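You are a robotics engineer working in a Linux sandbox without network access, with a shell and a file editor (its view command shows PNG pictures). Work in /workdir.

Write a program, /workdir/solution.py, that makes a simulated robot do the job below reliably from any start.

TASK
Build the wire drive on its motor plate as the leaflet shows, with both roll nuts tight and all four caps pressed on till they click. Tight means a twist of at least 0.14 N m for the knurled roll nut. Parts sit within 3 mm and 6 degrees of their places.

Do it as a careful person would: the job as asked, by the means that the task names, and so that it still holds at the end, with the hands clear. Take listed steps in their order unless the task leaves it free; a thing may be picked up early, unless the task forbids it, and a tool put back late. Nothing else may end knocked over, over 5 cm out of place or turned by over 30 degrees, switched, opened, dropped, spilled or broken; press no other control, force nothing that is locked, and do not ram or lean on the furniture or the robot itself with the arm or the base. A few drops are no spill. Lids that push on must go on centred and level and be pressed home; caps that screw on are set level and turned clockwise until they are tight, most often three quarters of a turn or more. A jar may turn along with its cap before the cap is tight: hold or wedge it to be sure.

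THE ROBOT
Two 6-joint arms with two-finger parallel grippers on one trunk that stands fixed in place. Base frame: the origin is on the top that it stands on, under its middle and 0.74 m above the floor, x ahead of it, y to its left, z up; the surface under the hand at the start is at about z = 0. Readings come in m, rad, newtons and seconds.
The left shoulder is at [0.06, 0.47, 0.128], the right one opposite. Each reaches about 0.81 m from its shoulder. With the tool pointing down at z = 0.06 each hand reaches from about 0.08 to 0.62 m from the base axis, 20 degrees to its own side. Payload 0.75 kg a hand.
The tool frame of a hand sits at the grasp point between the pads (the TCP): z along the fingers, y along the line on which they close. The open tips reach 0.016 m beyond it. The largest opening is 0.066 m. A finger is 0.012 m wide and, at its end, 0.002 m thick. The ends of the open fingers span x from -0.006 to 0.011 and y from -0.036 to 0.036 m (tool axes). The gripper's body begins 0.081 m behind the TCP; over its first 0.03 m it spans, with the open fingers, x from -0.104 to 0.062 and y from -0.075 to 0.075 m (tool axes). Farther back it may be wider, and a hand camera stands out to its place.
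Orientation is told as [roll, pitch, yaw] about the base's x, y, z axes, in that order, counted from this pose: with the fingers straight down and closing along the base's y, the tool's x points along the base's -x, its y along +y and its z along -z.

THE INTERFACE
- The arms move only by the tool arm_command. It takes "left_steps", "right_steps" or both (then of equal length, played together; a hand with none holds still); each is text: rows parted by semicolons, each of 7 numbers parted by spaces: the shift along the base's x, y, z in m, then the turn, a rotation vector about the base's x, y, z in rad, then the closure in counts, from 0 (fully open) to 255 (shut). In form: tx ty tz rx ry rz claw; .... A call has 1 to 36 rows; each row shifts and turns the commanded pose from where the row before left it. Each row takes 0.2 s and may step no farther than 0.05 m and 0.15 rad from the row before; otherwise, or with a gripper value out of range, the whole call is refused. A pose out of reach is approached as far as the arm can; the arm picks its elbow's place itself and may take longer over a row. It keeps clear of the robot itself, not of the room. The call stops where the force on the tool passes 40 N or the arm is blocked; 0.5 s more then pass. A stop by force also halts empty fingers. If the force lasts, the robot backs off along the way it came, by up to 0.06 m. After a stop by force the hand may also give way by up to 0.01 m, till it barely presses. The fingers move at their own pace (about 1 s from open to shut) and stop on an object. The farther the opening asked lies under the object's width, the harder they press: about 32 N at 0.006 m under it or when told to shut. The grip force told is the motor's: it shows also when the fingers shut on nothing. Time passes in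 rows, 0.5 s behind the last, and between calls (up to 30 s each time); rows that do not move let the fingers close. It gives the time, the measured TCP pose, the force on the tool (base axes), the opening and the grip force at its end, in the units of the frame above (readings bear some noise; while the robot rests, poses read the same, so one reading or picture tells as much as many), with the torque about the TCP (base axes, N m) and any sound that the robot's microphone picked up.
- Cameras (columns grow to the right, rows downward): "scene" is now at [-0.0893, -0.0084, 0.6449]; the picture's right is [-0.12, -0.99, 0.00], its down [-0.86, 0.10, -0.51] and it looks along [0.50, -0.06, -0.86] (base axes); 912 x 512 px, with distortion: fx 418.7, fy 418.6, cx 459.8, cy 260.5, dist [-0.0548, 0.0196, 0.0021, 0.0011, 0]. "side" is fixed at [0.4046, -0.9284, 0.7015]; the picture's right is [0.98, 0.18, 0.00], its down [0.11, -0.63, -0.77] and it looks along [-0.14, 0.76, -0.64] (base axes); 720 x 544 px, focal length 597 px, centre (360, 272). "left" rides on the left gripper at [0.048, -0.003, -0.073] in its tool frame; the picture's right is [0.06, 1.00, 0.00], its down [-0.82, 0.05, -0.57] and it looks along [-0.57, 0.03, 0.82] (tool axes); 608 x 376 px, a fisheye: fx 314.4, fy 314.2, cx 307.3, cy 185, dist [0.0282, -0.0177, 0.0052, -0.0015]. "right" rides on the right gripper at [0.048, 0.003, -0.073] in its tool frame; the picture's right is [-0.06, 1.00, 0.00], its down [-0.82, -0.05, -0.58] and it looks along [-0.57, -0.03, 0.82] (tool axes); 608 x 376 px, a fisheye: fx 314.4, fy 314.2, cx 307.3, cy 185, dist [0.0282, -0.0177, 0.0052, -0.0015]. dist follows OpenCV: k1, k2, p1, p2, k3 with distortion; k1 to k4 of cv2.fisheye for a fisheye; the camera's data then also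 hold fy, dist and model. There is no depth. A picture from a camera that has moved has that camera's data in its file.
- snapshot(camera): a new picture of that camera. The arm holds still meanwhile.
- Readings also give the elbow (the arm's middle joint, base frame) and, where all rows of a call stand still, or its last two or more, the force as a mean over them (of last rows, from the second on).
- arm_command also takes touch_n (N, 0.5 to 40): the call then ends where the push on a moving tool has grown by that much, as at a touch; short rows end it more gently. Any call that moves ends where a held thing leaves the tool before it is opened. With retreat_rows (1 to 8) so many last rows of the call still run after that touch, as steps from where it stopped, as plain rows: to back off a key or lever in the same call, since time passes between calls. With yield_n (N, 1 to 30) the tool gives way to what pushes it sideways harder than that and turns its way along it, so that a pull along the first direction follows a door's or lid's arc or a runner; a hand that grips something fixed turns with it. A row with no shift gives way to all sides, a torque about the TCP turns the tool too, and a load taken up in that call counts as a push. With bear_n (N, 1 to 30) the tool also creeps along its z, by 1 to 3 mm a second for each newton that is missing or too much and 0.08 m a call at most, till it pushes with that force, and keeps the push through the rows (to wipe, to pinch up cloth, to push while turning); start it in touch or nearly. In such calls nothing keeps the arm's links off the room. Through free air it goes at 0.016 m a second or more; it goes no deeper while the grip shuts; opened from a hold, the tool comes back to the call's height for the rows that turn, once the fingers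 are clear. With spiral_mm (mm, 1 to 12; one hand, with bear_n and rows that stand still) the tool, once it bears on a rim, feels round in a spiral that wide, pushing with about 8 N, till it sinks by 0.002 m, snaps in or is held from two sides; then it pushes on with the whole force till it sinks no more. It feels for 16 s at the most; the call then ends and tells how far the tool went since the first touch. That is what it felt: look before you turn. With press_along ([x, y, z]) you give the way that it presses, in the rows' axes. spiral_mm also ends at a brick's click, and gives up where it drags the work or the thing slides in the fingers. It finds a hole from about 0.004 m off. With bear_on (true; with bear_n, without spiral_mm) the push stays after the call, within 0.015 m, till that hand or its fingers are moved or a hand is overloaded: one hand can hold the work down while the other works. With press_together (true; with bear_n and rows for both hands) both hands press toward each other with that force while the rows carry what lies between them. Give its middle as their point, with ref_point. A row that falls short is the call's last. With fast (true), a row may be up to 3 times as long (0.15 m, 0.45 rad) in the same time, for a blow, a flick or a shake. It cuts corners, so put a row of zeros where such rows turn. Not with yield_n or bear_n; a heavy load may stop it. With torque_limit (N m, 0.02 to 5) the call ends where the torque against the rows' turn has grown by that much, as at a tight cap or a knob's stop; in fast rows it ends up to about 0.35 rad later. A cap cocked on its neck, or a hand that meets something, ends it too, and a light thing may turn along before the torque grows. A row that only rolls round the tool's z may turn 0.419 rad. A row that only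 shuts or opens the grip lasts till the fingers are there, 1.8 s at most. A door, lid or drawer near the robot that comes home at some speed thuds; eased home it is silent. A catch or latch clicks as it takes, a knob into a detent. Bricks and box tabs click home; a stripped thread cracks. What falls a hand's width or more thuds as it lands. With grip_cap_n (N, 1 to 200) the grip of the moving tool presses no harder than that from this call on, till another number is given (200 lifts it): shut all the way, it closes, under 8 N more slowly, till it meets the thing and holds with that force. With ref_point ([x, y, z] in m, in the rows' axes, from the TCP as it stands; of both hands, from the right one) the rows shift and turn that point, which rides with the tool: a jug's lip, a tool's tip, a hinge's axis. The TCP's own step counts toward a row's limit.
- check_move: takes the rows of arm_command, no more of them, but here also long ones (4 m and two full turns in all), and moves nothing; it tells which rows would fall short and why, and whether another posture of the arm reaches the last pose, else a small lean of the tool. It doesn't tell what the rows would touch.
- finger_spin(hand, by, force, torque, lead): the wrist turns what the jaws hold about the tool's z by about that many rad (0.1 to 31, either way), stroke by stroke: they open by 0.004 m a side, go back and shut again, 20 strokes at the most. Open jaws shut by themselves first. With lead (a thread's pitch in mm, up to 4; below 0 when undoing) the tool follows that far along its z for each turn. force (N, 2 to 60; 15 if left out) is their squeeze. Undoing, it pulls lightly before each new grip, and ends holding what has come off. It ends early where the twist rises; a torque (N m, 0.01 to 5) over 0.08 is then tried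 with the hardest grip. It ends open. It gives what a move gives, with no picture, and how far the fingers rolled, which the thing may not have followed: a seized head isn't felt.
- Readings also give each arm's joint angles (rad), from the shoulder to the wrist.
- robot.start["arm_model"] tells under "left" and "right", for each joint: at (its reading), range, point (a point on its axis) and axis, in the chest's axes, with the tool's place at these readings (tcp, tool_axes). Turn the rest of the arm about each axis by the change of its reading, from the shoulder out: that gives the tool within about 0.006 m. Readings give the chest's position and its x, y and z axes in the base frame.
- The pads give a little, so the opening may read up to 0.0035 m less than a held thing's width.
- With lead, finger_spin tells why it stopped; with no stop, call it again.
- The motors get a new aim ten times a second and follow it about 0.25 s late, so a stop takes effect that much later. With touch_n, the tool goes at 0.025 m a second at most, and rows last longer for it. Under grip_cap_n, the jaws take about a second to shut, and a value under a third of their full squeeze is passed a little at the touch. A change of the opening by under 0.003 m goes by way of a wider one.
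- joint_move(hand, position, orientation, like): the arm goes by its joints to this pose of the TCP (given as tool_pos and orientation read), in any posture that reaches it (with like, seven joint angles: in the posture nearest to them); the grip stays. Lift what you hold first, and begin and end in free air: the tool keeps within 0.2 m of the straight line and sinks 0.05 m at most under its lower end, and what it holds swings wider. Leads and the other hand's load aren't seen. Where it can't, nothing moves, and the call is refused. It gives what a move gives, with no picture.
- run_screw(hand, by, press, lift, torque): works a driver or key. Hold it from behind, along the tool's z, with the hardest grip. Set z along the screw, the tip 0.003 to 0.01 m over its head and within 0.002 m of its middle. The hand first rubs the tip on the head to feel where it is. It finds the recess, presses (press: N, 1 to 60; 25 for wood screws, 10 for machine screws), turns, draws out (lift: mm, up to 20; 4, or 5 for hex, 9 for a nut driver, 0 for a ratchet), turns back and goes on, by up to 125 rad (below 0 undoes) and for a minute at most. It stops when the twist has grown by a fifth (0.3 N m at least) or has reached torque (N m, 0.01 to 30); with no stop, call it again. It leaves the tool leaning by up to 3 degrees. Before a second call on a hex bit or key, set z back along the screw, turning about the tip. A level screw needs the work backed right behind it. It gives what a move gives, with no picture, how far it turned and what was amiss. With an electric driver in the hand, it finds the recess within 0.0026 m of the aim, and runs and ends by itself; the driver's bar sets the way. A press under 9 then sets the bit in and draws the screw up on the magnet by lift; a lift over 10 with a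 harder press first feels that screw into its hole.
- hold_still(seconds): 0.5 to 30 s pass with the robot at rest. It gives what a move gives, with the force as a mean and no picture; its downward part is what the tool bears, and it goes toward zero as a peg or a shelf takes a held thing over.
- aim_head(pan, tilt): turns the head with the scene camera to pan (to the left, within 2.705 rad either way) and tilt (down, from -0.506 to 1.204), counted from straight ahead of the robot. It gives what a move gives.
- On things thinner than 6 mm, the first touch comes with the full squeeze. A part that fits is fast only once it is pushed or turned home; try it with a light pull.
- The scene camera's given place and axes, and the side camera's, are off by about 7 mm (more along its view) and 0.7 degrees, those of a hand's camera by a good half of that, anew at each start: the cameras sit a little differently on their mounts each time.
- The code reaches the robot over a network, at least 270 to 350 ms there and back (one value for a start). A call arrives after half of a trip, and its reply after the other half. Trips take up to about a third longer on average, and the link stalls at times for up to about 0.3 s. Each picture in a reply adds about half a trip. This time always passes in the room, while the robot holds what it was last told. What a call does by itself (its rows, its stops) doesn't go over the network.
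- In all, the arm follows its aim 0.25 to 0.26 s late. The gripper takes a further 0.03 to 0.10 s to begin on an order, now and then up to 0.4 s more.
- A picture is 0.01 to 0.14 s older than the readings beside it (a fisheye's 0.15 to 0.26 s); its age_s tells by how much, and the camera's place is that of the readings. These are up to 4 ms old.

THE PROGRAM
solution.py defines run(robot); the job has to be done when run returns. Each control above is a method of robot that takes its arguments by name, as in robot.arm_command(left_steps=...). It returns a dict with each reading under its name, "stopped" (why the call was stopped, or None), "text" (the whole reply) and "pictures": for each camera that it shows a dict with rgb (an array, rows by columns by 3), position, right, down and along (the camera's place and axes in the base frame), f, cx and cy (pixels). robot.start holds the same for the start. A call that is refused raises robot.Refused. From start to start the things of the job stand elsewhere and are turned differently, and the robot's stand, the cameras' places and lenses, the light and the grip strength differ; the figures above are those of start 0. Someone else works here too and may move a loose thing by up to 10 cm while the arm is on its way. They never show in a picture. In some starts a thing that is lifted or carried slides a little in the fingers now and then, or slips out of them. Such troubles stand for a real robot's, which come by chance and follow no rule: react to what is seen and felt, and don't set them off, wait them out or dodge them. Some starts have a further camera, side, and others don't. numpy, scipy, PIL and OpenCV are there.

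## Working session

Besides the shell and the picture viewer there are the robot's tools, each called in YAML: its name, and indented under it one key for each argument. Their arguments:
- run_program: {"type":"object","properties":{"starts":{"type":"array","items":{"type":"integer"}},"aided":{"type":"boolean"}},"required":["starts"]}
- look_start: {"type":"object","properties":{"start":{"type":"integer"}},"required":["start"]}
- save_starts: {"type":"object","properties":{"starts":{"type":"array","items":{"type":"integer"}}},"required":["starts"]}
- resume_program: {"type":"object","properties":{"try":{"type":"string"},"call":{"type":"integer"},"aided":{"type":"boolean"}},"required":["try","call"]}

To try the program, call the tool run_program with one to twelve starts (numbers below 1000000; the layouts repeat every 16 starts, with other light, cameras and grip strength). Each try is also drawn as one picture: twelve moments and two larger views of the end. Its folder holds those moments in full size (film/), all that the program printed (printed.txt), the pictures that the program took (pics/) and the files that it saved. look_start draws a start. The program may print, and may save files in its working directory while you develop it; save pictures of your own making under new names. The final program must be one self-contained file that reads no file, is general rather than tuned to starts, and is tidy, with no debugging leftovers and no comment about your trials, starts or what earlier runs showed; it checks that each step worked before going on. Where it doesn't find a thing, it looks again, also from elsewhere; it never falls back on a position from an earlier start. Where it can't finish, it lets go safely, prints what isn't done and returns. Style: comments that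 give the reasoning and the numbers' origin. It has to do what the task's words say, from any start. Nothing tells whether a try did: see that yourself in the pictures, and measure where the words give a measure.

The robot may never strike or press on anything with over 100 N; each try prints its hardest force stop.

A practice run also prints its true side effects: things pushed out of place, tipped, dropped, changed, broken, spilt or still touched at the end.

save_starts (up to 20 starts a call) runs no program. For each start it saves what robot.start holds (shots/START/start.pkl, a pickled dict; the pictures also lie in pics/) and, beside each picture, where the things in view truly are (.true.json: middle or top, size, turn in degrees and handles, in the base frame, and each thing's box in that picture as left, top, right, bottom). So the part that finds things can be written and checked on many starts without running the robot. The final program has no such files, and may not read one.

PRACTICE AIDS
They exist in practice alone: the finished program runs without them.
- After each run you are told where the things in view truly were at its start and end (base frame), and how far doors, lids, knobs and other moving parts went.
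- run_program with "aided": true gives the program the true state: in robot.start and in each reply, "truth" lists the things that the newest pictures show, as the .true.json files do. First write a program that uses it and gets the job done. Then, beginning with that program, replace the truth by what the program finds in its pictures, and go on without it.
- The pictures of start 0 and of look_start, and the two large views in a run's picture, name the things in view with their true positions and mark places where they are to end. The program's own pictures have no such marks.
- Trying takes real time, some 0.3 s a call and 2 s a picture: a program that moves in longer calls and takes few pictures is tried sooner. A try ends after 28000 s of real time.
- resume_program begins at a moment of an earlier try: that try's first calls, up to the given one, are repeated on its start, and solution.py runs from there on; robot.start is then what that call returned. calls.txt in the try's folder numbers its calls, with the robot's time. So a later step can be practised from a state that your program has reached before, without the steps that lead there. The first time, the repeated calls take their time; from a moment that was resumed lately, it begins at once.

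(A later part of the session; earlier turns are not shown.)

```bash
cd /workdir; wc -l src/*.py; cat src/h_planning.py
```

```text
   213 src/a_geometry.py
   133 src/b_shapes.py
   194 src/c_edges.py
   209 src/d_models.py
    97 src/e_calibration.py
   248 src/f_arm.py
   101 src/g_bench.py
   273 src/h_planning.py
   370 src/i_finding.py
   252 src/j_scout.py
   176 src/k_handling.py
   294 src/l_job.py
  2560 total
from g_bench import *


# ----------------------------------------------------------------------------------------------
# Planning: which arm grips a part how, and by which way it travels
# ----------------------------------------------------------------------------------------------

MOST_LEAN = 20 * DEG                           # of the hand as it fits a part
RAIL = grid([-0.03, 0.03], np.linspace(-0.075, 0.075, 5), [-0.06])     # the robot keeps these 0.11 m off its shoulders' axes
CLEAR = 28 * MM                                # a hand that has let go is clear of all parts so far up
HOVER = 22 * MM                                # a part waits this far over what it will meet first


class Grasp:
    """The tool's pose in a part's frame. It may lean about the line on which the fingers close."""

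    def __init__(self, grip, yaw, lean):
        self.grip, self.lean = grip, lean
        turn = rot_z(yaw) @ rot_y(lean) @ FINGERS_DOWN
        bite = 3 * MM                          # the pads bear this far behind their ends
        height = bite * abs(math.cos(lean)) + FINGERTIP_HALF * abs(math.sin(lean))
        self.frame = pose(grip.point + height * UP - turn @ (FINGERTIP - bite * UP), turn)


# A way to take a part up: the fingers come down at `opening` and stay at least `least` from all else.
Pick = namedtuple("Pick", "cost arm grasp opening least")
# One carry. `goal` is where the part is left: its seat if `final`, or else a spot on the table from which it goes on.
Plan = namedtuple("Plan", "cost pick goal final")


def lean_of(tool):
    return angle_between(tool[:3, 2], -UP)


def finger_height(tool, opening):
    return min(apply(tool @ at, FINGER.corners)[:, 2].min() for at in finger_poses(opening))


def posture_cost(arm, tool, rise):
    """Infinite unless the arm reaches a pose and can rise straight from it; it grows towards the limits."""
    low, high = arm.angles_for(tool, 0.15), arm.angles_for(shifted(tool, rise * UP), 0.15)
    if low is None or high is None:
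        return math.inf
    shunned = sum(4 * math.exp(-np.sum(np.square(step_between(other, tool) / np.repeat([0.04, 0.5], 3))))
                  for other in arm.shunned if np.abs(other - tool)[:3, 3].max() < 0.08)
    rail = apply(arm.kinematics.tool(low), RAIL) - arm.kinematics.shoulder
    cramped = 500 * max(arm.too_close(low), 0.118 - np.linalg.norm(rail[:, :2], axis=1).min())
    return 4 * max(0.0, 0.7 - high[2]) + 0.15 * abs(low[5]) + 2 * max(0.0, abs(low[5]) - 2.6) + shunned + cramped


def crowding_cost(room, tool, opening, least):
    """Infinite where the fingers would come within `least` of something, on the way down or at its end."""
    fingers, hand = np.min([room.gaps(shifted(tool, rise * UP), opening) for rise in (0, 0.015, 0.04)], axis=0)
    if fingers < least or hand < least + 2 * MM:
        return math.inf
    return 4 * math.exp(-(fingers - least) / (3 * MM)) + 4 * math.exp(-(hand - least) / (8 * MM))


def at_ease(arm, room, tool):
    """Whether the open hand has ample room at a pose, and the arm is well within its limits."""
    return posture_cost(arm, tool, 0.0) < 3 and min(room.gaps(tool, arm.OPEN)) > 0.028


def grasps_of(part):
    """The grasps from above that keep the fingers off the table and off the rest of the part."""
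    itself = Room(apply(part.frame, part.kind.shape.cloud))
    for grip in part.kind.grips:
        for yaw, lean in grid(grip.yaws, np.arange(-180, 180, 10) * DEG):
            grasp = Grasp(grip, yaw, lean)
            tool = part.frame @ grasp.frame
            if lean_of(tool) < 56 * DEG:
                lift = max(0.0, 2.2 * MM - finger_height(tool, grip.wide))
                tool = shifted(tool, lift * UP)
                grasp.frame = inverse(part.frame) @ tool
                if lift < 3 * MM and all(crowding_cost(itself, tool, opening, -1 * MM) < math.inf
                                         for opening in np.linspace(grip.width + 2 * MM, grip.wide, 3)):
                    yield grasp


def pick_options(arms, room, part):
    """The ways to take up a part, the cheapest first. Only where there is no other may the fingers brush past things."""
    room, options = room.around(part.frame[:3, 3]), []
    reachable = [(posture_cost(arm, part.frame @ grasp.frame, 0.035), arm, grasp)
                 for grasp in grasps_of(part) for arm in arms]
    for least in (2 * MM, 0.5 * MM, -2 * MM):
        for cost, arm, grasp in reachable:
            tool, opening = part.frame @ grasp.frame, grasp.grip.wide if least > 1 * MM else grasp.grip.loose
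            if cost < math.inf:
                cost += crowding_cost(room, tool, opening, least)
            if cost < math.inf:
                cost += lean_of(tool) / (20 * DEG) + 1.5 * (not grasp.grip.fitting) + 5 * (2 - least / MM)
                options.append(Pick(cost, arm, grasp, opening, least))
        if any(option.cost < 8 for option in options):
            break
    return sorted(options, key=lambda option: option.cost)


class Seating:
    """The ways to bring a kind of part to its seat (in the base frame)."""

    def __init__(self, room, kind, seat):
        self.room, self.kind, self.seat, self.known = room.around(seat[:3, 3]), kind, seat, {}

    def best(self, arm, grasp):
        """The cost and the part's pose for the best of the turns in which it fits its seat."""
        # A nut is spun about the tool's axis, so that must be the nut's too.
        if not grasp.grip.fitting or abs(grasp.lean) > (0 if self.kind is NUT else MOST_LEAN) + 0.01:
            return math.inf, None
        options = []
        for turn in np.arange(0, 2 * math.pi - 0.01, self.kind.period or 15 * DEG):
            goal = self.seat @ pose(rotation=rot_z(turn))
            tool = goal @ grasp.frame
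            key = arm, grasp.grip, grasp.lean, round(yaw_of(tool) / (5 * DEG))
                cost = posture_cost(arm, tool, self.kind.lead + HOVER) + abs(grasp.lean) / (10 * DEG)
                if cost < math.inf:
                    cost += crowding_cost(self.room, tool, grasp.grip.loose, 0.5 * MM)
                self.known[key] = cost
            options.append((self.known[key], goal))
        return min(options, key=lambda option: option[0])


def free_spots(room, radius):
    """Spots on the table with room for a part and a hand, and a cost for their being cramped."""
    spots = grid(np.arange(0.08, 0.5, 0.015), np.arange(-0.42, 0.421, 0.015))
    any_thing = cKDTree(room.points[:, :2]).query(spots)[0] - radius
    tall_thing = cKDTree(room.points[room.points[:, 2] > 0.05, :2]).query(spots)[0]
    costs = 4 * np.exp(-any_thing / 0.015) + 12 * np.exp(-tall_thing / 0.03)
    usable = (any_thing > 0.012) & (tall_thing > 0.04)
    return spots[usable], costs[usable]


def best_release(kind, grip, tool):
    """The cost and pose for letting go of a part on the table, where `tool` is the hand's pose in its frame.

    If the hand can't lean far enough to stand it upright, it is left to topple to as near upright as may be.
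    """
    turns = np.array([np.eye(3)] + [rot_y(lean) @ FINGERS_DOWN @ tool[:3, :3].T for lean in np.arange(-55, 56, 5) * DEG])
    options = [(math.inf, np.eye(4))]
    for turn, end in zip(turns, kind.toppled(turns[:, 2])):
        lie, tilt = kind.resting(turn), angle_between(end, UP)
        hand = lie @ tool
        off_table = finger_height(hand, grip.wide) > 1 * MM and apply(hand, HAND.corners)[:, 2].min() > 6 * MM
        if off_table and lean_of(hand) < 56 * DEG:
            fall = angle_between(turn[2], end)
            options.append((10 * (tilt > 0.1) + tilt / (10 * DEG) + fall / (12 * DEG) + lean_of(hand) / (30 * DEG), lie))
    return min(options, key=lambda option: option[0])


def find_spot(arm, room, kind, grip, tool, near):
    """A pose on the table, near a place and handy for the arm, in which to leave a part. None if there is none."""
    lie = best_release(kind, grip, tool)[1]
    spots, costs = free_spots(room, kind.shape.radius + 0.015 * (lie[2, 2] < 0.99))
    reach = np.linalg.norm(spots - arm.kinematics.shoulder[:2], axis=1)
    costs = costs + 5 * np.linalg.norm(spots - near[:2], axis=1) + np.interp(reach, [0.18, 0.3, 0.45, 0.6], [4, 0, 0, 4])
    options = [(math.inf, None)]
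    for i in np.argsort(costs)[:200:8]:
        for yaw in np.arange(0, 360, 30) * DEG:
            goal = pose((*spots[i], 0), rot_z(yaw)) @ lie
            cost = costs[i] + posture_cost(arm, goal @ tool, 0.035)
            if cost < min(option[0] for option in options):
                options.append((cost + crowding_cost(room, goal @ tool, grip.wide, 4 * MM), goal))
    return min(options, key=lambda option: option[0])[1]


def plan_righting(room, part, picks):
    """The carry that brings a toppled part nearest to upright."""
    costs = [pick.cost + best_release(part.kind, pick.grasp.grip, pick.grasp.frame)[0] for pick in picks]
    for i in np.argsort(costs)[:20]:
        goal = find_spot(picks[i].arm, room, part.kind, picks[i].grasp.grip, picks[i].grasp.frame, part.middle)
        if goal is not None:
            return Plan(costs[i], picks[i], goal, False)
    raise Setback("no way found to stand the %s up" % part.kind.name)


def plan_carry(arms, room, part, seat):
    """The best next carry for a part: to its seat if one grasp does it well, or else to a handier spot."""
    picks = pick_options(arms, room, part)
    if not picks:
        raise Setback("no hand can get at the " + part.kind.name)
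    if part.tilt > 0.1:
        return plan_righting(room, part, picks)
    seating, best = Seating(room, part.kind, seat), Plan(math.inf, None, None, False)
    for pick in picks:
        if pick.cost < best.cost:
            more, goal = seating.best(pick.arm, pick.grasp)
            if pick.cost + more < best.cost:
                best = Plan(pick.cost + more, pick, goal, True)

    # From a free spot, the arm that reaches the seat best can take the part upright and at any yaw.
    grip = part.kind.grips[0]
    onward = {arm: min(seating.best(arm, Grasp(grip, yaw, 0.0))[0] for yaw in grip.yaws) + 2.0 for arm in arms}
    if picks[0].cost + min(onward.values()) < best.cost:
        spots, costs = free_spots(room, np.linalg.norm((part.kind.shape.corners - grip.point)[:, :2], axis=1).max())
        reaches = {arm: np.linalg.norm(spots - arm.kinematics.shoulder[:2], axis=1) for arm in arms}
        costs = costs + 3 * sum(np.linalg.norm(spots - end[:2, 3], axis=1) for end in (part.frame, seat))
        costs = costs + np.min([onward[arm] + np.interp(reach, [0.18, 0.28, 0.52, 0.575, 0.58], [3, 0, 0, 1, 50])
                                for arm, reach in reaches.items()], axis=0)
        for giver in arms:
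            handy = np.argsort(costs + np.interp(reaches[giver], [0.18, 0.28, 0.52, 0.575, 0.66], [3, 0, 0, 1, 6]))[:12]
            for pick in [pick for pick in picks if pick.arm is giver][:12]:
                for i, yaw in ((i, yaw) for i in handy for yaw in np.arange(0, 360, 30) * DEG):
                    if pick.cost + costs[i] >= best.cost:
                        continue
                    goal = pose((*spots[i], 0), rot_z(yaw))
                    total = pick.cost + costs[i] + posture_cost(giver, goal @ pick.grasp.frame, 0.035)
                    if total < best.cost:
                        total += crowding_cost(room, goal @ pick.grasp.frame, pick.grasp.grip.wide, 4 * MM)
                    if total < best.cost:
                        best = Plan(total, pick, goal, False)
    if best.pick is None:
        raise Setback("no way found to bring the %s to its seat" % part.kind.name)
    return best


def climb(arm, tool, height):
    """Joint angles that raise the tool to a height, as straight up as the arm's reach allows."""
    path = []
    inward = unit((arm.kinematics.shoulder - tool[:3, 3]) * (1, 1, 0))
    while tool[2, 3] < height - 1e-4:
        tool = arm.above(tool, min(0.025, height - tool[2, 3]))
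        for _ in range(12):
            angles = arm.angles_for(tool)
            if angles is not None and angles[2] > 0.4:
                break
            tool = shifted(tool, 5 * MM * inward)
        else:
            break
        path.append(angles)
    return path


def raised(arm, tool, rise):
    """The pose at the top of such a climb."""
    return arm.tool_at(([arm.reach(tool)] + climb(arm, tool, tool[2, 3] + rise))[-1])


def between(first, second):
    count = max(1, math.ceil(np.max(np.abs(second - first) / (0.08, 0.08, 0.12, 0.14, 0.12, 0.135))))
    return [first + (second - first) * (i + 1) / count for i in range(count)]


def route(arm, room, goal, load=None):
    """Joint angles from here to a pose: up, across and down, higher and closer in only where that is needed."""
    end = arm.reach(goal)

    def drawn_in(angles, radius):
        tool = arm.tool_at(angles)
        outward = (tool[:3, 3] - arm.kinematics.shoulder) * (1, 1, 0)
        reach = np.linalg.norm(outward)
        result = arm.angles_for(shifted(tool, outward * (np.clip(reach, 0.22, radius) / reach - 1)), 0.0)
        return angles if result is None else result

    def least_gap(path):
        tools = [arm.tool_at(angles) for angles in path]
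        return min(min(*room.gaps(tool, arm.opening), room.gap_of(load.kind.shape, tool @ load.frame) if load else 1.0)
                   for tool in tools)

    options = []
    low = [(0.085, 0.7)] if load else []       # a part that is carried low can't fall far
    for height, radius in low + list(grid([0.17, 0.24, 0.32], [0.7, 0.45, 0.33, 0.23])):
        up = [arm.angles] + climb(arm, arm.tool, height)
        down = [end] + climb(arm, goal, max(height, min(0.17, goal[2, 3] + 0.02)))
        corners = [up[-1], drawn_in(up[-1], radius), drawn_in(down[-1], radius), down[-1]]
        across = [angles for first, second in zip(corners, corners[1:]) if np.abs(second - first).max() > 1e-4
                  for angles in between(first, second)] or [down[-1]]
        options.append((least_gap(across), up[1:] + across + down[-2::-1]))
        if options[-1][0] > 18 * MM:
            break
    gap, path = max(options, key=lambda option: option[0])
    if gap < 4 * MM:
        raise Setback("the %s arm has no clear way" % arm.side)
    return path
```

```bash
cd /workdir; cat dev/state.py dev/ed.py; grep -E '!!|DROP|TILT|ON PLATE' runs/027_start135/full.txt | tail -40 | cut -c1-200
```

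```text
from see import *
import l_job as J
from l_job import *
class Upk(pickle.Unpickler):
    def persistent_load(s,k): return None if k=='robot' else KINDS[int(k[1:])] if k[0]=='K' else getattr(J,k[1:])
def state(run,k=None):
    if k is None: k=max(int(f.split('state')[-1][:-4]) for f in glob.glob(f'/workdir/runs/{run}/state*.pkl'))
    j=Upk(open(f'/workdir/runs/{run}/state{k}.pkl','rb')).load()[0]
    if len(j.arms[0].errors)==12:
        for a in j.arms: a.errors=np.r_[a.errors,np.zeros(5)]; a.shunned=[]
        j.calibration.solve()
    if abs(j.bench.leaflet[2,3])<0.03:
        T=load(run)['tape']; n=[i for i,t in enumerate(T) if t[0]=='snapshot' and t[1]['camera']=='scene'][-1]
        P=Picture(dict(T[n][2]['pictures']['scene'],rgb=cv2.imread(picfile(run,n))[...,::-1])); j.bench.leaflet=find_leaflet(P,find_plate(P).frame); j.bench.robot_bodies=Bench(j.arms).robot_bodies
    B=Bench(j.arms); j.bench.__dict__.update(feet=B.feet,soles=B.soles,robot_bodies=B.robot_bodies); j.bench.__dict__.setdefault("strays",{}); return j
def view(run,n,job):
    T=load(run)['tape']; s=T[n][1]['camera']; m=n
    while isinstance(T[m][2],str) or s+'_joint angles' not in T[m][2]: m-=1
    v=View.__new__(View); v.arm=job.arms[s=='right']; v.arm.sounds=[]; v.arm.take(T[m][2]); v.angles=v.arm.angles; v.width=v.arm.width
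    v.picture=Picture(dict(T[n][2]['pictures'][s],rgb=cv2.imread(picfile(run,n))[...,::-1])); v.n=n; v.picture.n=n; return v
def truth(run,n):
    t=load(run)['tape'][n][2].get('truth') or []; return [u for u in (t['things'] if isinstance(t,dict) else t) if 'centre' in u]
def crop(v,p,r,size=250,fit=None):
    X=apply(inverse(v.camera),p); c=v.picture.project(X); k=size/(2*r*v.picture.focal[0]/np.linalg.norm(X))
    M=np.array([[-k,0,size/2+k*c[0]],[0,-k,size/2+k*c[1]]]); im=cv2.warpAffine(gam(v.picture.rgb[...,::-1]),M,(size,size),flags=cv2.INTER_CUBIC)
    if fit is not None and hasattr(fit,'outline'):
        for q,ok in zip(v.picture.project(apply(fit.frame,fit.outline.points)),fit.found>0.4): cv2.circle(im,tuple(int(a) for a in np.rint((M[:,:2]@q+M[:,2])*16)),10,(0,255,0) if ok else (255,0,255),-1,cv2.LINE_AA,4)
    return im
def label(im,t,y=12): cv2.putText(im,t,(3,y),0,0.4,(0,0,0),2); cv2.putText(im,t,(3,y),0,0.4,(0,255,255)); return im
import builtins
builtins.log=lambda *a,**k:None; builtins.show=lambda *a,**k:None; builtins.tell_held=lambda *a:None
def sub(f,a,b):
    import glob; f=glob.glob('/workdir/src/'+f+'_*.py')[0] if len(f)==1 else f
    s=open(f).read(); assert s.count(a)==1,(f,a,s.count(a)); open(f,'w').write(s.replace(a,b))
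def cut(f,a,b,new):
    "replace from a up to (not including) b"
    import glob; f=glob.glob('/workdir/src/'+f+'_*.py')[0] if len(f)==1 else f
    s=open(f).read(); assert s.count(a)==1,(f,a,s.count(a)); i=s.index(a); k=s.index(b,i+1) if b else len(s); open(f,'w').write(s[:i]+new+s[k:])
[816] !! Setback: the right arm stopped: stopped in row 11 (right hand): the held thing left the tool; the commanded pose is now the measured one
[818]    DROP from [ 0.358 -0.26   0.131] outlet guide
[824] found outlet guide [ 0.402 -0.354] 0.50  TILT 90 []
[824] !! Setback: no hand can get at the outlet guide
[830] found outlet guide [ 0.402 -0.355] 0.61  TILT 90 []
[830] !! Setback: no hand can get at the outlet guide
[833] found outlet guide [ 0.402 -0.355] 0.48  TILT 90 []
[833] !! Setback: no hand can get at the outlet guide
[836] found outlet guide [ 0.403 -0.354] 0.54  TILT 90 []
[836] !! Setback: no hand can get at the outlet guide
[839] found outlet guide [ 0.402 -0.354] 0.53  TILT 90 []
[839] !! Setback: no hand can get at the outlet guide
[851] found outlet guide [ 0.402 -0.354] 0.50 cut TILT 90 []
[851] !! Setback: no hand can get at the outlet guide
[857] found outlet guide [ 0.402 -0.354] 0.54  TILT 90 []
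[857] !! Setback: no hand can get at the outlet guide
[860] found outlet guide [ 0.402 -0.355] 0.50  TILT 90 []
[860] !! Setback: no hand can get at the outlet guide
[863] found outlet guide [ 0.403 -0.354] 0.52  TILT 90 []
[863] !! Setback: no hand can get at the outlet guide
[866] found outlet guide [ 0.403 -0.354] 0.53  TILT 90 []
[866] !! Setback: no hand can get at the outlet guide
[872] found outlet guide [ 0.402 -0.354] 0.56  TILT 90 []
[872] !! Setback: no hand can get at the outlet guide
[875] found outlet guide [ 0.403 -0.354] 0.56  TILT 90 []
[875] !! Setback: no hand can get at the outlet guide
[878] found outlet guide [ 0.403 -0.354] 0.54  TILT 90 []
[878] !! Setback: no hand can get at the outlet guide
[881] found outlet guide [ 0.402 -0.355] 0.53  TILT 90 []
[881] !! Setback: no hand can get at the outlet guide
[887] found outlet guide [ 0.402 -0.354] 0.67  TILT 90 []
[887] !! Setback: no hand can get at the outlet guide
[890] found outlet guide [ 0.402 -0.355] 0.51  TILT 90 []
[890] !! Setback: no hand can get at the outlet guide
[893] found outlet guide [ 0.402 -0.355] 0.52  TILT 90 []
[893] !! Setback: no hand can get at the outlet guide
[896] found outlet guide [ 0.402 -0.354] 0.48  TILT 90 []
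[896] !! Setback: no hand can get at the outlet guide
[896] !! Can't finish: 20 attempts in a row went wrong
[896] !! Not fitted: outlet guide, middle guide, inlet guide, yellow pressure arm, orange pressure arm, pivot cap, pivot cap, pressure roll, pressure roll, roll cap, roll cap, spring tensioner, spring
```

```bash
cd /workdir; cat src/l_job.py src/k_handling.py
```

```text
from k_handling import *


# ----------------------------------------------------------------------------------------------
# The job
# ----------------------------------------------------------------------------------------------

# Where a part is tried next when it won't go down: (distance in mm, bearing, turn in degrees) in widening rings.
FEELING = [pose((r * MM * math.cos(a * DEG), r * MM * math.sin(a * DEG), 0), rot_z(turn * DEG)) for r, a, turn in (
    (0, 0, 0), (0, 0, 3), (0.7, 0, -3), (0.7, 120, 5), (0.7, 240, -5), (0.9, 60, 1), (0.9, 180, -1), (0.9, 300, 7),
    (1.6, 0, 0), (1.6, 60, 2), (1.6, 120, -2), (1.6, 180, 0), (1.6, 240, 2), (1.6, 300, -2))]
STROKE = 2.5                                   # rad to either side; the wrist's limit is 3.0
PITCH = 1 * MM                                 # of the nuts' thread
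TIGHT = 0.28                                   # N m at the wrist's motor: the task's 0.14 and up to as much of friction

# A part that has been brought over its seat, with the hand's pose for it and the arm's count of clicks till then.
Placed = namedtuple("Placed", "arm seat tool clicks")


class Job(Handler):
    def tool_for(self, place):
        return self.bench.plate.frame @ place @ inverse(self.load.frame)

    def sight_both(self):
        """The load's pose in the plate's frame, from one picture of the two."""
        view = View(self.load.arm)
        if not self.sight_load(view):
            raise Setback("the %s has slipped in the fingers" % self.load.kind.name)
        seen = inverse(view.arm.mount) @ self.load.frame
        return inverse(self.plate_in(view, [(self.load.kind.shape, seen)])) @ seen

    def line_up(self, place, bias):
        """Brings the load to a pose over the plate by sight, and gives the bias of the aim that it took."""
        tolerance = (0.3 if self.load.kind in (FEED_ROLL, NUT) else 0.6) * MM
        for gain in (0.85, 0.6, 0.5, 0.5):
            self.load.arm.come_down_to(self.tool_for(shifted(place, bias)))
            aimed = self.load.arm.reach(self.tool_for(place))
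            error = (self.sight_both() - place)[:3, 3]
            # What this picture has just taught about the calibration and the grip is no fault of the aim.
            learnt = (inverse(self.bench.plate.frame) @ self.load.arm.tool_at(aimed) @ self.load.frame - place)[:3, 3]
            log("  over", np.round(error * 1000, 2), "learnt", np.round(learnt * 1000, 1), "bias", np.round(bias * 1000, 1))  # dev
            bias = np.clip(bias - gain * (error - learnt), -3 * MM, 3 * MM)
            if np.linalg.norm(error[:2]) < tolerance:
                break
        return bias

    def check_grip(self, seat, planned):
        """A part that has tipped in the fingers is better set down and gripped anew, above all one that fits closely."""
        tool, kind = self.tool_for(seat), self.load.kind
        most = {NUT: 2.5, FEED_ROLL: 5, PRESSURE_ROLL: 5}.get(kind, 10) * DEG
        gap = min(self.bench.room().gaps(shifted(tool, 2 * MM * UP), self.load.grip.loose))    # it may drop the last 2 mm
        if angle_between(tool[:3, 2], planned[:3, 2]) > most or gap < 0:
            raise Setback("the %s has tipped in the fingers" % kind.name)

    def insert(self, seat):
        """Brings the load down on its seat with a light push, and feels about for it where it meets something."""
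        arm, kind = self.load.arm, self.load.kind
        planned = self.tool_for(seat)
        self.travel(arm, shifted(planned, (kind.lead + HOVER) * UP))
        self.placed = Placed(arm, seat, planned, arm.clicks)
        self.sight_both()
        self.check_grip(seat, planned)
        arm.check(self.tool_for(seat))
        arm.shunned.append(planned)            # till it has worked
        height, bias = kind.lead, np.zeros(3)
        home = kind.lead / 2 if kind in (FEED_ROLL, PRESSURE_ROLL) else 3 * MM         # a roll slides the rest by itself
        for offset in FEELING:
            if height > kind.lead - 8 * MM:
                bias = self.line_up(shifted(seat @ offset, (kind.lead + 4 * MM) * UP), bias)
                self.check_grip(seat, planned)
            else:                              # it is on its pin, and only its turn can be wrong
                arm.come_down_to(self.tool_for(shifted(seat @ pose(rotation=offset[:3, :3]), bias + (height + 3 * MM) * UP)))
            height = arm.lower(self.tool_for(seat), 3.5 * MM)
            if 3 * MM < height < kind.lead - 2 * MM and kind is not NUT:
                if not kind.period:
                    arm.wriggle()
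                height = arm.lower(self.tool_for(seat), 3 * MM)
            if height < home or kind is NUT:
                arm.shunned.pop()
                return
        raise Setback("the %s won't go down on its seat" % kind.name)

    def sight_seat(self, arm, kind, seat):
        """How far over its seat a part sits; None where it is not on it at all."""
        view = View(arm)
        plate = self.plate_in(view, view.seen([(kind.shape, self.bench.plate.frame @ seat)]))
        others = view.fingers() + [(shape, plate @ at) for shape, at in self.bench.assembly()]
        prior = sure(0.0005, 0.0005, 0.004, 0.02, 0.02, 0.08 if kind.period else 0.001)
        fits = [fit_edges(view.picture, kind.alone, plate @ shifted(seat, height * UP), prior, others, search=4)
                for height in np.arange(0, kind.lead + 3 * MM, 3 * MM)]
        fit = max(fits, key=lambda fit: fit.score + 0.05 * (fit is fits[0]))
        show("seated " + kind.name, view, fit, plate @ seat)  # dev
        tell_truth(self, kind, seat)  # dev
        # A part scores 0.65 or more. An empty seat stays under 0.5, unless the fit strays to what is beside or below it.
        x, y, height, _, pitch, yaw = step_between(plate @ seat, fit.frame)
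        if kind is TENSIONER and (fit.score < 0.62 or math.hypot(pitch, yaw) > 3.5 * DEG):
            return None                        # with its collar or its knob on a saddle, it slants by 8 degrees
        return height if merit(kind, fit) > 0.5 and height > -2.5 * MM and math.hypot(x, y) < 2.5 * MM + height / 4 else None

    def stroke(self, arm, seat, free, push=0.0):
        """Turns the nut clockwise about its own axis as far as the wrist goes. False where it resists before that.

        On a nut that has stopped, the pads roll off sideways by 13 mm a radian. So after the first `free` radians,
        the twist and the nut's place between the pads are checked every 0.3 rad.
        """
        axis = (self.bench.plate.frame @ seat)[:3, 3]
        turns = np.arange(0, STROKE - arm.angles[5], 0.147)
        aims = arm.aims_along([arm.reach(spun(arm.tool, axis, -turn)) for turn in turns], push)
        for piece in np.split(np.array(aims), range(max(2, np.sum(turns < free)), len(aims), 2)):
            arm.send(piece)
            off_middle = abs(apply(inverse(arm.tool), axis)[0] - FINGERTIP[0])
            DBG.setdefault('tw', []).append((round(arm.twist, 2), round(off_middle * 1000, 1)))  # dev
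            if arm.twist > 0.18 or off_middle > 2.5 * MM:
                nut_report(self, arm, seat, "resists")  # dev
                return False
        nut_report(self, arm, seat, "stroke")  # dev
        return True

    def regrip(self, arm, seat):
        """From above the nut, turns the wrist far back and grips anew by sight. Gives the nut's height over its seat."""
        place = pose((self.bench.plate.frame @ seat)[:3, 3])
        tool = place @ Grasp(NUT.grips[0], yaw_of(arm.tool[:3, :3] @ FINGERS_DOWN) + arm.angles[5] + STROKE, 0.0).frame
        arm.follow(between(arm.angles, arm.reach(shifted(tool, CLEAR * UP))))
        height = self.sight_seat(arm, NUT, seat)
        if height is None:
            raise Setback("the roll nut is not on its stud")
        arm.come_down_to(shifted(tool, max(height, 0) * UP))
        arm.set_opening(0.0)
        nut_report(self, arm, seat, "shut")  # dev
        return height

    @staticmethod
    def tighten(arm):
        """Winds the wrist's servo up against the nut, to about where the pads slip. True if the nut bore enough."""
        twists = [0.0]
        while len(twists) < 16 and twists[-1] < 0.37:
            arm.put(np.r_[arm.aim[:5], arm.angles[5] + 0.05])
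            twists.append(arm.twist)
        log("  wind", np.round(twists, 2))  # dev
        print("The roll nut has borne a twist of %.2f N m." % max(twists))
        return max(twists) > TIGHT

    def start_thread(self, arm, seat):
        self.stroke(arm, seat, 0.0, push=2.0)
        if arm.comes_up():
            raise Setback("the roll nut hasn't caught its thread")

    def screw_down(self, arm, seat):
        """Turns a nut that has caught its thread till it is tight. False if it doesn't get so."""
        free = True
        for _ in range(12):                    # the thread has 5.2 turns, which is 7 strokes
            try:
                height = self.regrip(arm, seat)
                if not free and height < 1.8 * MM and self.tighten(arm):
                    return True
                free = self.stroke(arm, seat, (height - 1.8 * MM) / PITCH * 2 * math.pi)
            finally:
                self.let_go(arm, NUT.grips[0].wide)
        return False

    def press_on(self, arm, kind, seat):
        """Presses a cap that stands on its pin with the shut fingertips, ever harder till it clicks."""
        clicks = arm.clicks
        arm.set_opening(0.0)
        lowest = FINGERTIP - np.clip(8 * arm.tool[2, 0], -1, 1) * np.array([FINGERTIP_HALF, 0, 0])
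        top = apply(self.bench.plate.frame @ seat, kind.shape.corners[:, 2].max() * UP)
        touching = shifted(arm.tool, top - apply(arm.tool, lowest))
        arm.come_down_to(shifted(touching, 6 * MM * UP))
        arm.lower(touching, 3.5 * MM)
        home = arm.reach(shifted(arm.tool, -1 * MM * UP))
        for push in (6, 9, 12, 15):            # N; a cap clicks at 10 or less
            if arm.clicks == clicks and (arm.tool - touching)[2, 3] > -5 * MM:
                arm.put(arm.aims_along([home], push)[0])
                log("  push", push, np.round((arm.tool - touching)[:3, 3] * 1000, 1), arm.force)  # dev
        arm.rise(0.018)
        arm.set_opening(arm.OPEN)

    def carry(self, kind, seat):
        """Takes a part of a kind to its seat, or to a place on the way there."""
        if not (self.survey([kind]) or self.survey([kind]) or self.bench.lying(kind)):
            raise Failure("no %s is to be found" % kind.name)
        parts = sorted(self.bench.lying(kind), key=lambda part: -part.score)[:self.bench.to_fit(kind)]
        part = max(parts, key=lambda part: (part.middle[2] > PLATE_HEIGHT, part.frame[1, 3] * seat[1, 3]))
        try:
            plan = plan_carry(self.arms, self.bench.room(but=part), part, self.bench.plate.frame @ seat)
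        except Setback:
            self.bench.miss(part)              # another look may show that it lies more handily
            raise
        log("##", kind.name, np.round(part.frame[:2, 3], 3), "TILT %.0f -> %.0f" % (part.tilt / DEG, Thing(kind, plan.goal).tilt / DEG) * int(part.tilt > 0.1), plan.pick.arm.side, "cost %.1f" % plan.cost, "lean %.0f" % (plan.pick.grasp.lean / DEG), "final" if plan.final else np.round(plan.goal[:2, 3], 3), clock())  # dev
        arm, grip, seat = plan.pick.arm, plan.pick.grasp.grip, inverse(self.bench.plate.frame) @ plan.goal
        self.take_up(part, plan.pick)
        fumble(self)  # dev
        if not plan.final:
            self.set_down(plan.goal)
        elif kind is NUT:                      # begin with the wrist turned far back, for a long first stroke
            self.insert(seat @ pose(rotation=rot_z(arm.reach(self.tool_for(seat))[5] + STROKE)))
            self.start_thread(arm, seat)
            self.let_go(arm, grip.wide)
        else:
            self.insert(seat)
            self.let_go(arm, grip.loose, ease=kind not in CAPS)                # easing off may pull enough to pop a cap

    def side_views(self, arm, part):
        """The two poses from which a part is seen most nearly along its y."""
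        tools = [self.viewpoint(arm, part.middle, yaw, lean, 0.18)
                 for yaw, *lean in grid(np.arange(-2.5, 3), [-0.3, 0, 0.3], [-0.3, 0, 0.3])]
        return sorted((tool for tool in tools if tool is not None),
                      key=lambda tool: -abs((inverse(part.frame) @ tool @ arm.mount)[1, 3]))[:2]

    def check_seat(self, kind, most):
        """The height of the part just placed over its seat. If that is over `most`, the part is to be fetched anew."""
        arm, seat, tool, _ = self.placed
        # From above, one end of the long tensioner is out of view, and a slant hardly shows.
        lookouts = self.side_views(arm, Thing(kind, self.bench.plate.frame @ seat)) if kind is TENSIONER else []
        for lookout in lookouts or [raised(arm, tool, rise) for rise in (CLEAR, CLEAR + 0.015)]:
            if np.linalg.norm((arm.tool - lookout)[:3, 3]) > 0.012:
                self.travel(arm, lookout)
            if arm.opening < arm.OPEN:
                arm.set_opening(arm.OPEN)
            height = self.sight_seat(arm, kind, seat)
            if height is not None and height < most:
                return height
        self.placed = None
        if height is None:
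            self.lose(Thing(kind, self.bench.plate.frame @ seat), "is not on its seat")
        self.bench.loose.append(Thing(kind, self.bench.plate.frame @ shifted(seat, height * UP)))
        raise Setback("the %s is stuck %.0f mm over its seat" % (kind.name, height / MM))

    def press_home(self, arm, kind, seat, clicks):
        """Till it clicks, a cap rests 1.4 to 2.2 mm high. One that has clicked and still looks high is pressed once more."""
        for most in (1 * MM, 2 * MM):
            if self.check_seat(kind, kind.lead + 1 * MM) < most and arm.clicks > clicks:
                return
            self.press_on(arm, kind, seat)
        self.check_seat(kind, 2.5 * MM if arm.clicks > clicks else 0.7 * MM)

    def build_in(self, kind, seat):
        """One step of the leaflet. After a setback, it goes on from where it had got to."""
        if self.load:
            self.empty_hands()
        for _ in range(4):                     # up to two carries to stand a part up, and one to pass it on
            if not self.placed:
                self.carry(kind, seat)
        if not self.placed:
            raise Setback("the %s hasn't got to its seat" % kind.name)
        arm, seat, _, clicks = self.placed
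        if kind in CAPS:
            self.press_home(arm, kind, seat, clicks)
        elif kind is NUT:
            self.check_seat(kind, kind.lead + 1 * MM)
            if not self.screw_down(arm, seat):
                self.check_seat(kind, 4 * MM)
                raise Setback("the roll nut is not tight")
        else:
            self.check_seat(kind, 2.5 * MM)
        self.bench.fitted.append((kind, seat))
        self.placed = None

    def clear_hands(self):
        if self.load:
            self.empty_hands()
        for arm in self.arms:
            self.park(arm)

    def get_ready(self):
        persevere(3, self.find_fixtures)
        for arm in self.arms:
            persevere(3, self.calibrate, arm)
        self.lookouts = Lookouts(self.arms, self.bench)
        checkpoint(self, -1)  # dev
        self.survey(KINDS)

    def build(self):
        for kind, seat in STEPS[len(self.bench.fitted):]:
            checkpoint(self, len(self.bench.fitted))  # dev
            persevere(20, self.build_in, kind, seat)


def run(robot):
    job = Job(robot)
    job = dev_job(job)  # dev
    try:
        job.get_ready()
        job.build()
    except Failure as failure:
        print("Can't finish:", failure)
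        print("Not fitted:", ", ".join(kind.name for kind, _ in STEPS[len(job.bench.fitted):]))
    else:
        print("The wire drive is built, and %d caps were heard to click home." % sum(arm.clicks for arm in job.arms))
    try:
        if job.bench.plate:
            persevere(4, job.clear_hands)
    except Failure as failure:
        print("The hands are not clear:", failure)
from j_scout import *


# ----------------------------------------------------------------------------------------------
# Taking parts up and setting them down
# ----------------------------------------------------------------------------------------------

class Load:
    """The part in a hand. `frame` is its pose in the tool's axes, `seen` what the camera made of that pose."""

    def __init__(self, arm, kind, grip, frame):
        self.arm, self.kind, self.grip, self.frame = arm, kind, grip, frame
        self.seen, self.score = inverse(arm.mount) @ frame, 0.0

    @property
    def place(self):
        return self.arm.tool @ self.frame

    @property
    def pinch(self):
        """Where the pads hold the part, in its frame: y runs across the pads and z up."""
        up = unit(self.arm.tool[2, :3] * (1, 0, 1))
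        return inverse(self.frame) @ pose(FINGERTIP - 4 * MM * UP, np.array([np.cross([0, 1, 0], up), [0, 1, 0], up]).T)

    def fit(self, view, others, sigmas, starts):
        """The best fit from the last pose and from several steps of the pinch."""
        pinch = self.pinch
        prior = sure(*np.maximum(sigmas, [0.0015, 0.0005, 0.002, 0, 0, 0]), about=pinch)
        fits = [fit_edges(view.picture, self.kind.alone, nudged(self.seen @ pinch, start) @ inverse(pinch),
                          prior, view.fingers() + others, search=6, centre=self.seen, widths=(4, 2.5, 1.2))
                for start in np.array([(0, 0, 0, 0, 0, 0)] + starts, float)]
        return max(fits, key=lambda fit: fit.score + 0.04 * (fit is fits[0]))

    def adopt(self, fit, sigmas):
        information, gap = fit.tempered(self.kind.size), step_between(self.seen, fit.frame)
        old = self.frame @ self.pinch; pinch = self.pinch  # dev
        self.frame = nudged(self.frame, np.linalg.solve(information + sure(*sigmas, about=self.pinch), information @ gap))
        log("    moved in hand", round(gap @ information @ gap), np.round(step_between(old, self.frame @ pinch) * [1e3, 1e3, 1e3, 57, 57, 57], 1))  # dev
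        self.seen = fit.frame

    def settle(self, view, others):
        """Closing fingers shove and turn a part a little, but it still rests where it lay."""
        sigmas = 0.001, 0.0005, 0.0002, 0.005, 0.008, 0.15 if self.kind.period else 0.003
        turns = [0.08, -0.08, 0.16, -0.16] if self.kind.period > 3 else []
        fit = self.fit(view, others, sigmas, [(0, 0, 0, 0, 0, turn) for turn in turns])
        show("held " + self.kind.name, view, fit)  # dev
        self.score = fit.score
        if fit.score > 0.33:
            self.adopt(fit, sigmas)

    def watch(self, view, others):
        """Follows a part that slides down the pads or tips between them. False where it can't be made out."""
        sigmas = 0.0005, 0.0003, 0.004, 0.01, 0.15, 0.05 if self.kind.period else 0.001
        still = fit_edges(view.picture, self.kind.alone, self.seen, sure(*[0.1 * MM] * 3, *[0.003] * 3),
                          view.fingers() + others, widths=(1.2,))
        tilts = np.arange(-3, 4) * 0.15 if still.score < 0.6 * self.score else (-0.15, 0, 0.15)
        fit = self.fit(view, others, sigmas, [(0, 0, -0.008, 0, 0, 0)] + [
            (0, 0, slide, 0, tilt, 0) for slide in (0, -0.004) for tilt in tilts if slide or tilt])
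        show("held " + self.kind.name + " %.2f" % still.score, view, fit)  # dev
        # Edges behind the part can lift a wrong pose's score by 0.1, or by 0.15 for the guide that is as blue as they are.
        # Six errors of noise sum to under 12 in squares.
        gap = step_between(self.seen, fit.frame)
        in_sight = fit.score > 0.55 * self.score
        better = fit.score > still.score + (0.18 if self.kind is MIDDLE_GUIDE else 0.12)
        if in_sight and better and gap @ fit.tempered(self.kind.size) @ gap > 12:
            self.adopt(fit, sigmas)
        return in_sight


class Handler(Scout):
    def sight_load(self, view):
        in_sight = self.load.watch(view, view.seen(self.bench.bodies()))
        tell_held(self)  # dev
        return in_sight

    def lose(self, part, why):
        self.bench.miss(part)
        raise Setback("the %s %s" % (part.kind.name, why))

    def approach(self, part, pick):
        """Brings the open fingers down around a part, with two looks at it on the way."""
        arm, grasp = pick.arm, pick.grasp
        arm.opening = arm.OPEN
        tool = part.frame @ grasp.frame
        rise = 0.065 + 0.03 * min(tool[2, 0], 0)               # a hand that leans on its camera's side sees less far down
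        self.travel(arm, raised(arm, tool, rise))
        view = View(arm)
        self.note(view)
        if part not in self.bench.loose:
            raise Setback("the %s lies otherwise than it seemed" % part.kind.name)
        if not self.sight_part(view, part, 0.006):
            self.lose(part, "is not where it seemed to be")
        tool = part.frame @ grasp.frame
        if crowding_cost(self.bench.room(but=part), tool, pick.opening, pick.least - 1.5 * MM) == math.inf:
            raise Setback("there is less room around the %s than it seemed" % part.kind.name)
        arm.opening = pick.opening
        arm.check(arm.above(tool, 0.03), arm.above(tool, 0.01), tool)
        arm.go(arm.above(tool, 0.03))
        arm.go(arm.above(tool, 0.01))
        if not self.sight_part(View(arm), part, 0.002):
            self.lose(part, "is not between the fingers")
        tool, bias = part.frame @ grasp.frame, np.zeros(3)
        for gain in (0.9, 0.6, 0.5):
            arm.come_down_to(shifted(tool, bias))
            error = apply(arm.tool, FINGERTIP) - apply(tool, FINGERTIP)
            bias -= gain * np.clip(error, -3 * MM, 3 * MM)
            log("  at grip", np.round(error * 1000, 1))  # dev
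            if np.linalg.norm(error * (1, 1, 0.6)) < 1.1 * MM:
                break

    def take_up(self, part, pick):
        arm, grip = pick.arm, pick.grasp.grip
        arm.shunned.append(part.frame @ pick.grasp.frame)      # till it has worked
        self.approach(part, pick)
        try:
            arm.set_opening(0.0)
            log("  gripped", round(arm.width * 1000, 1), "off", np.round(step_between(part.frame @ pick.grasp.frame, arm.tool) * 1000, 1), arm.force)  # dev
            if not -4.5 * MM < arm.width - grip.width < 2.5 * MM:              # the pads give by up to 3.5 mm
                self.lose(part, "is not what the fingers closed on")
        except Setback:
            arm.set_opening(pick.opening)
            raise
        held = inverse(arm.tool) @ part.frame
        held[1, 3] -= apply(held, grip.point)[1]               # the fingers have centred it
        self.bench.loose.remove(part)
        self.load = Load(arm, part.kind, grip, held)
        view = View(arm)
        self.load.settle(view, view.seen(self.bench.bodies()))
        arm.shunned.pop()
        arm.rise(0.03)

    def let_go(self, arm, opening, ease=True):
        if ease:
            arm.relax()
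        self.load = None
        arm.set_opening(opening)
        arm.rise(CLEAR)

    def set_down(self, goal):
        load = self.load
        self.travel(load.arm, shifted(goal @ inverse(load.frame), 0.025 * UP))
        self.sight_load(View(load.arm))
        tool = goal @ inverse(load.frame)
        tool = shifted(tool, max(0.0, -finger_height(tool, load.grip.wide)) * UP)
        if min(self.bench.room().gaps(tool, load.grip.wide)) < 0:
            raise Setback("the %s has tipped in the fingers" % load.kind.name)
        load.arm.check(tool)
        load.arm.come_down_to(shifted(tool, 4 * MM * UP))
        load.arm.lower(tool, 3 * MM)
        part = Thing(load.kind, goal, 0.5)
        part.move_to(load.place)
        self.bench.loose.append(part)
        if part.tilt > 0.01:                   # it is yet to be seen how it comes to rest
            self.bench.miss(part)
        self.let_go(load.arm, load.grip.wide)

    def empty_hands(self):
        """After a setback, sets the load down on the table, or notes where it was lost."""
        load, arm = self.load, self.load.arm
        arm.set_opening(0.0)
        if arm.width < 4 * MM:
            self.bench.miss(Thing(load.kind, load.place))
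            self.load = None
            tell_drop(self, load)  # dev
            return
        if self.placed and load.kind is NUT and (arm.tool - self.placed.tool)[2, 3] < NUT.lead and not arm.comes_up():
            self.let_go(arm, load.grip.wide)   # it has caught its thread, and is left there
            return
        if arm.tool[2, 3] < 0.16:
            arm.rise(0.03)                     # off the pin, if it is on one
        self.placed = None
        self.sight_load(View(arm))
        goal = find_spot(arm, self.bench.room(), load.kind, load.grip, inverse(load.frame), load.place[:3, 3])
        if goal is None:
            raise Setback("there is no room to set the %s down" % load.kind.name)
        self.set_down(goal)
```

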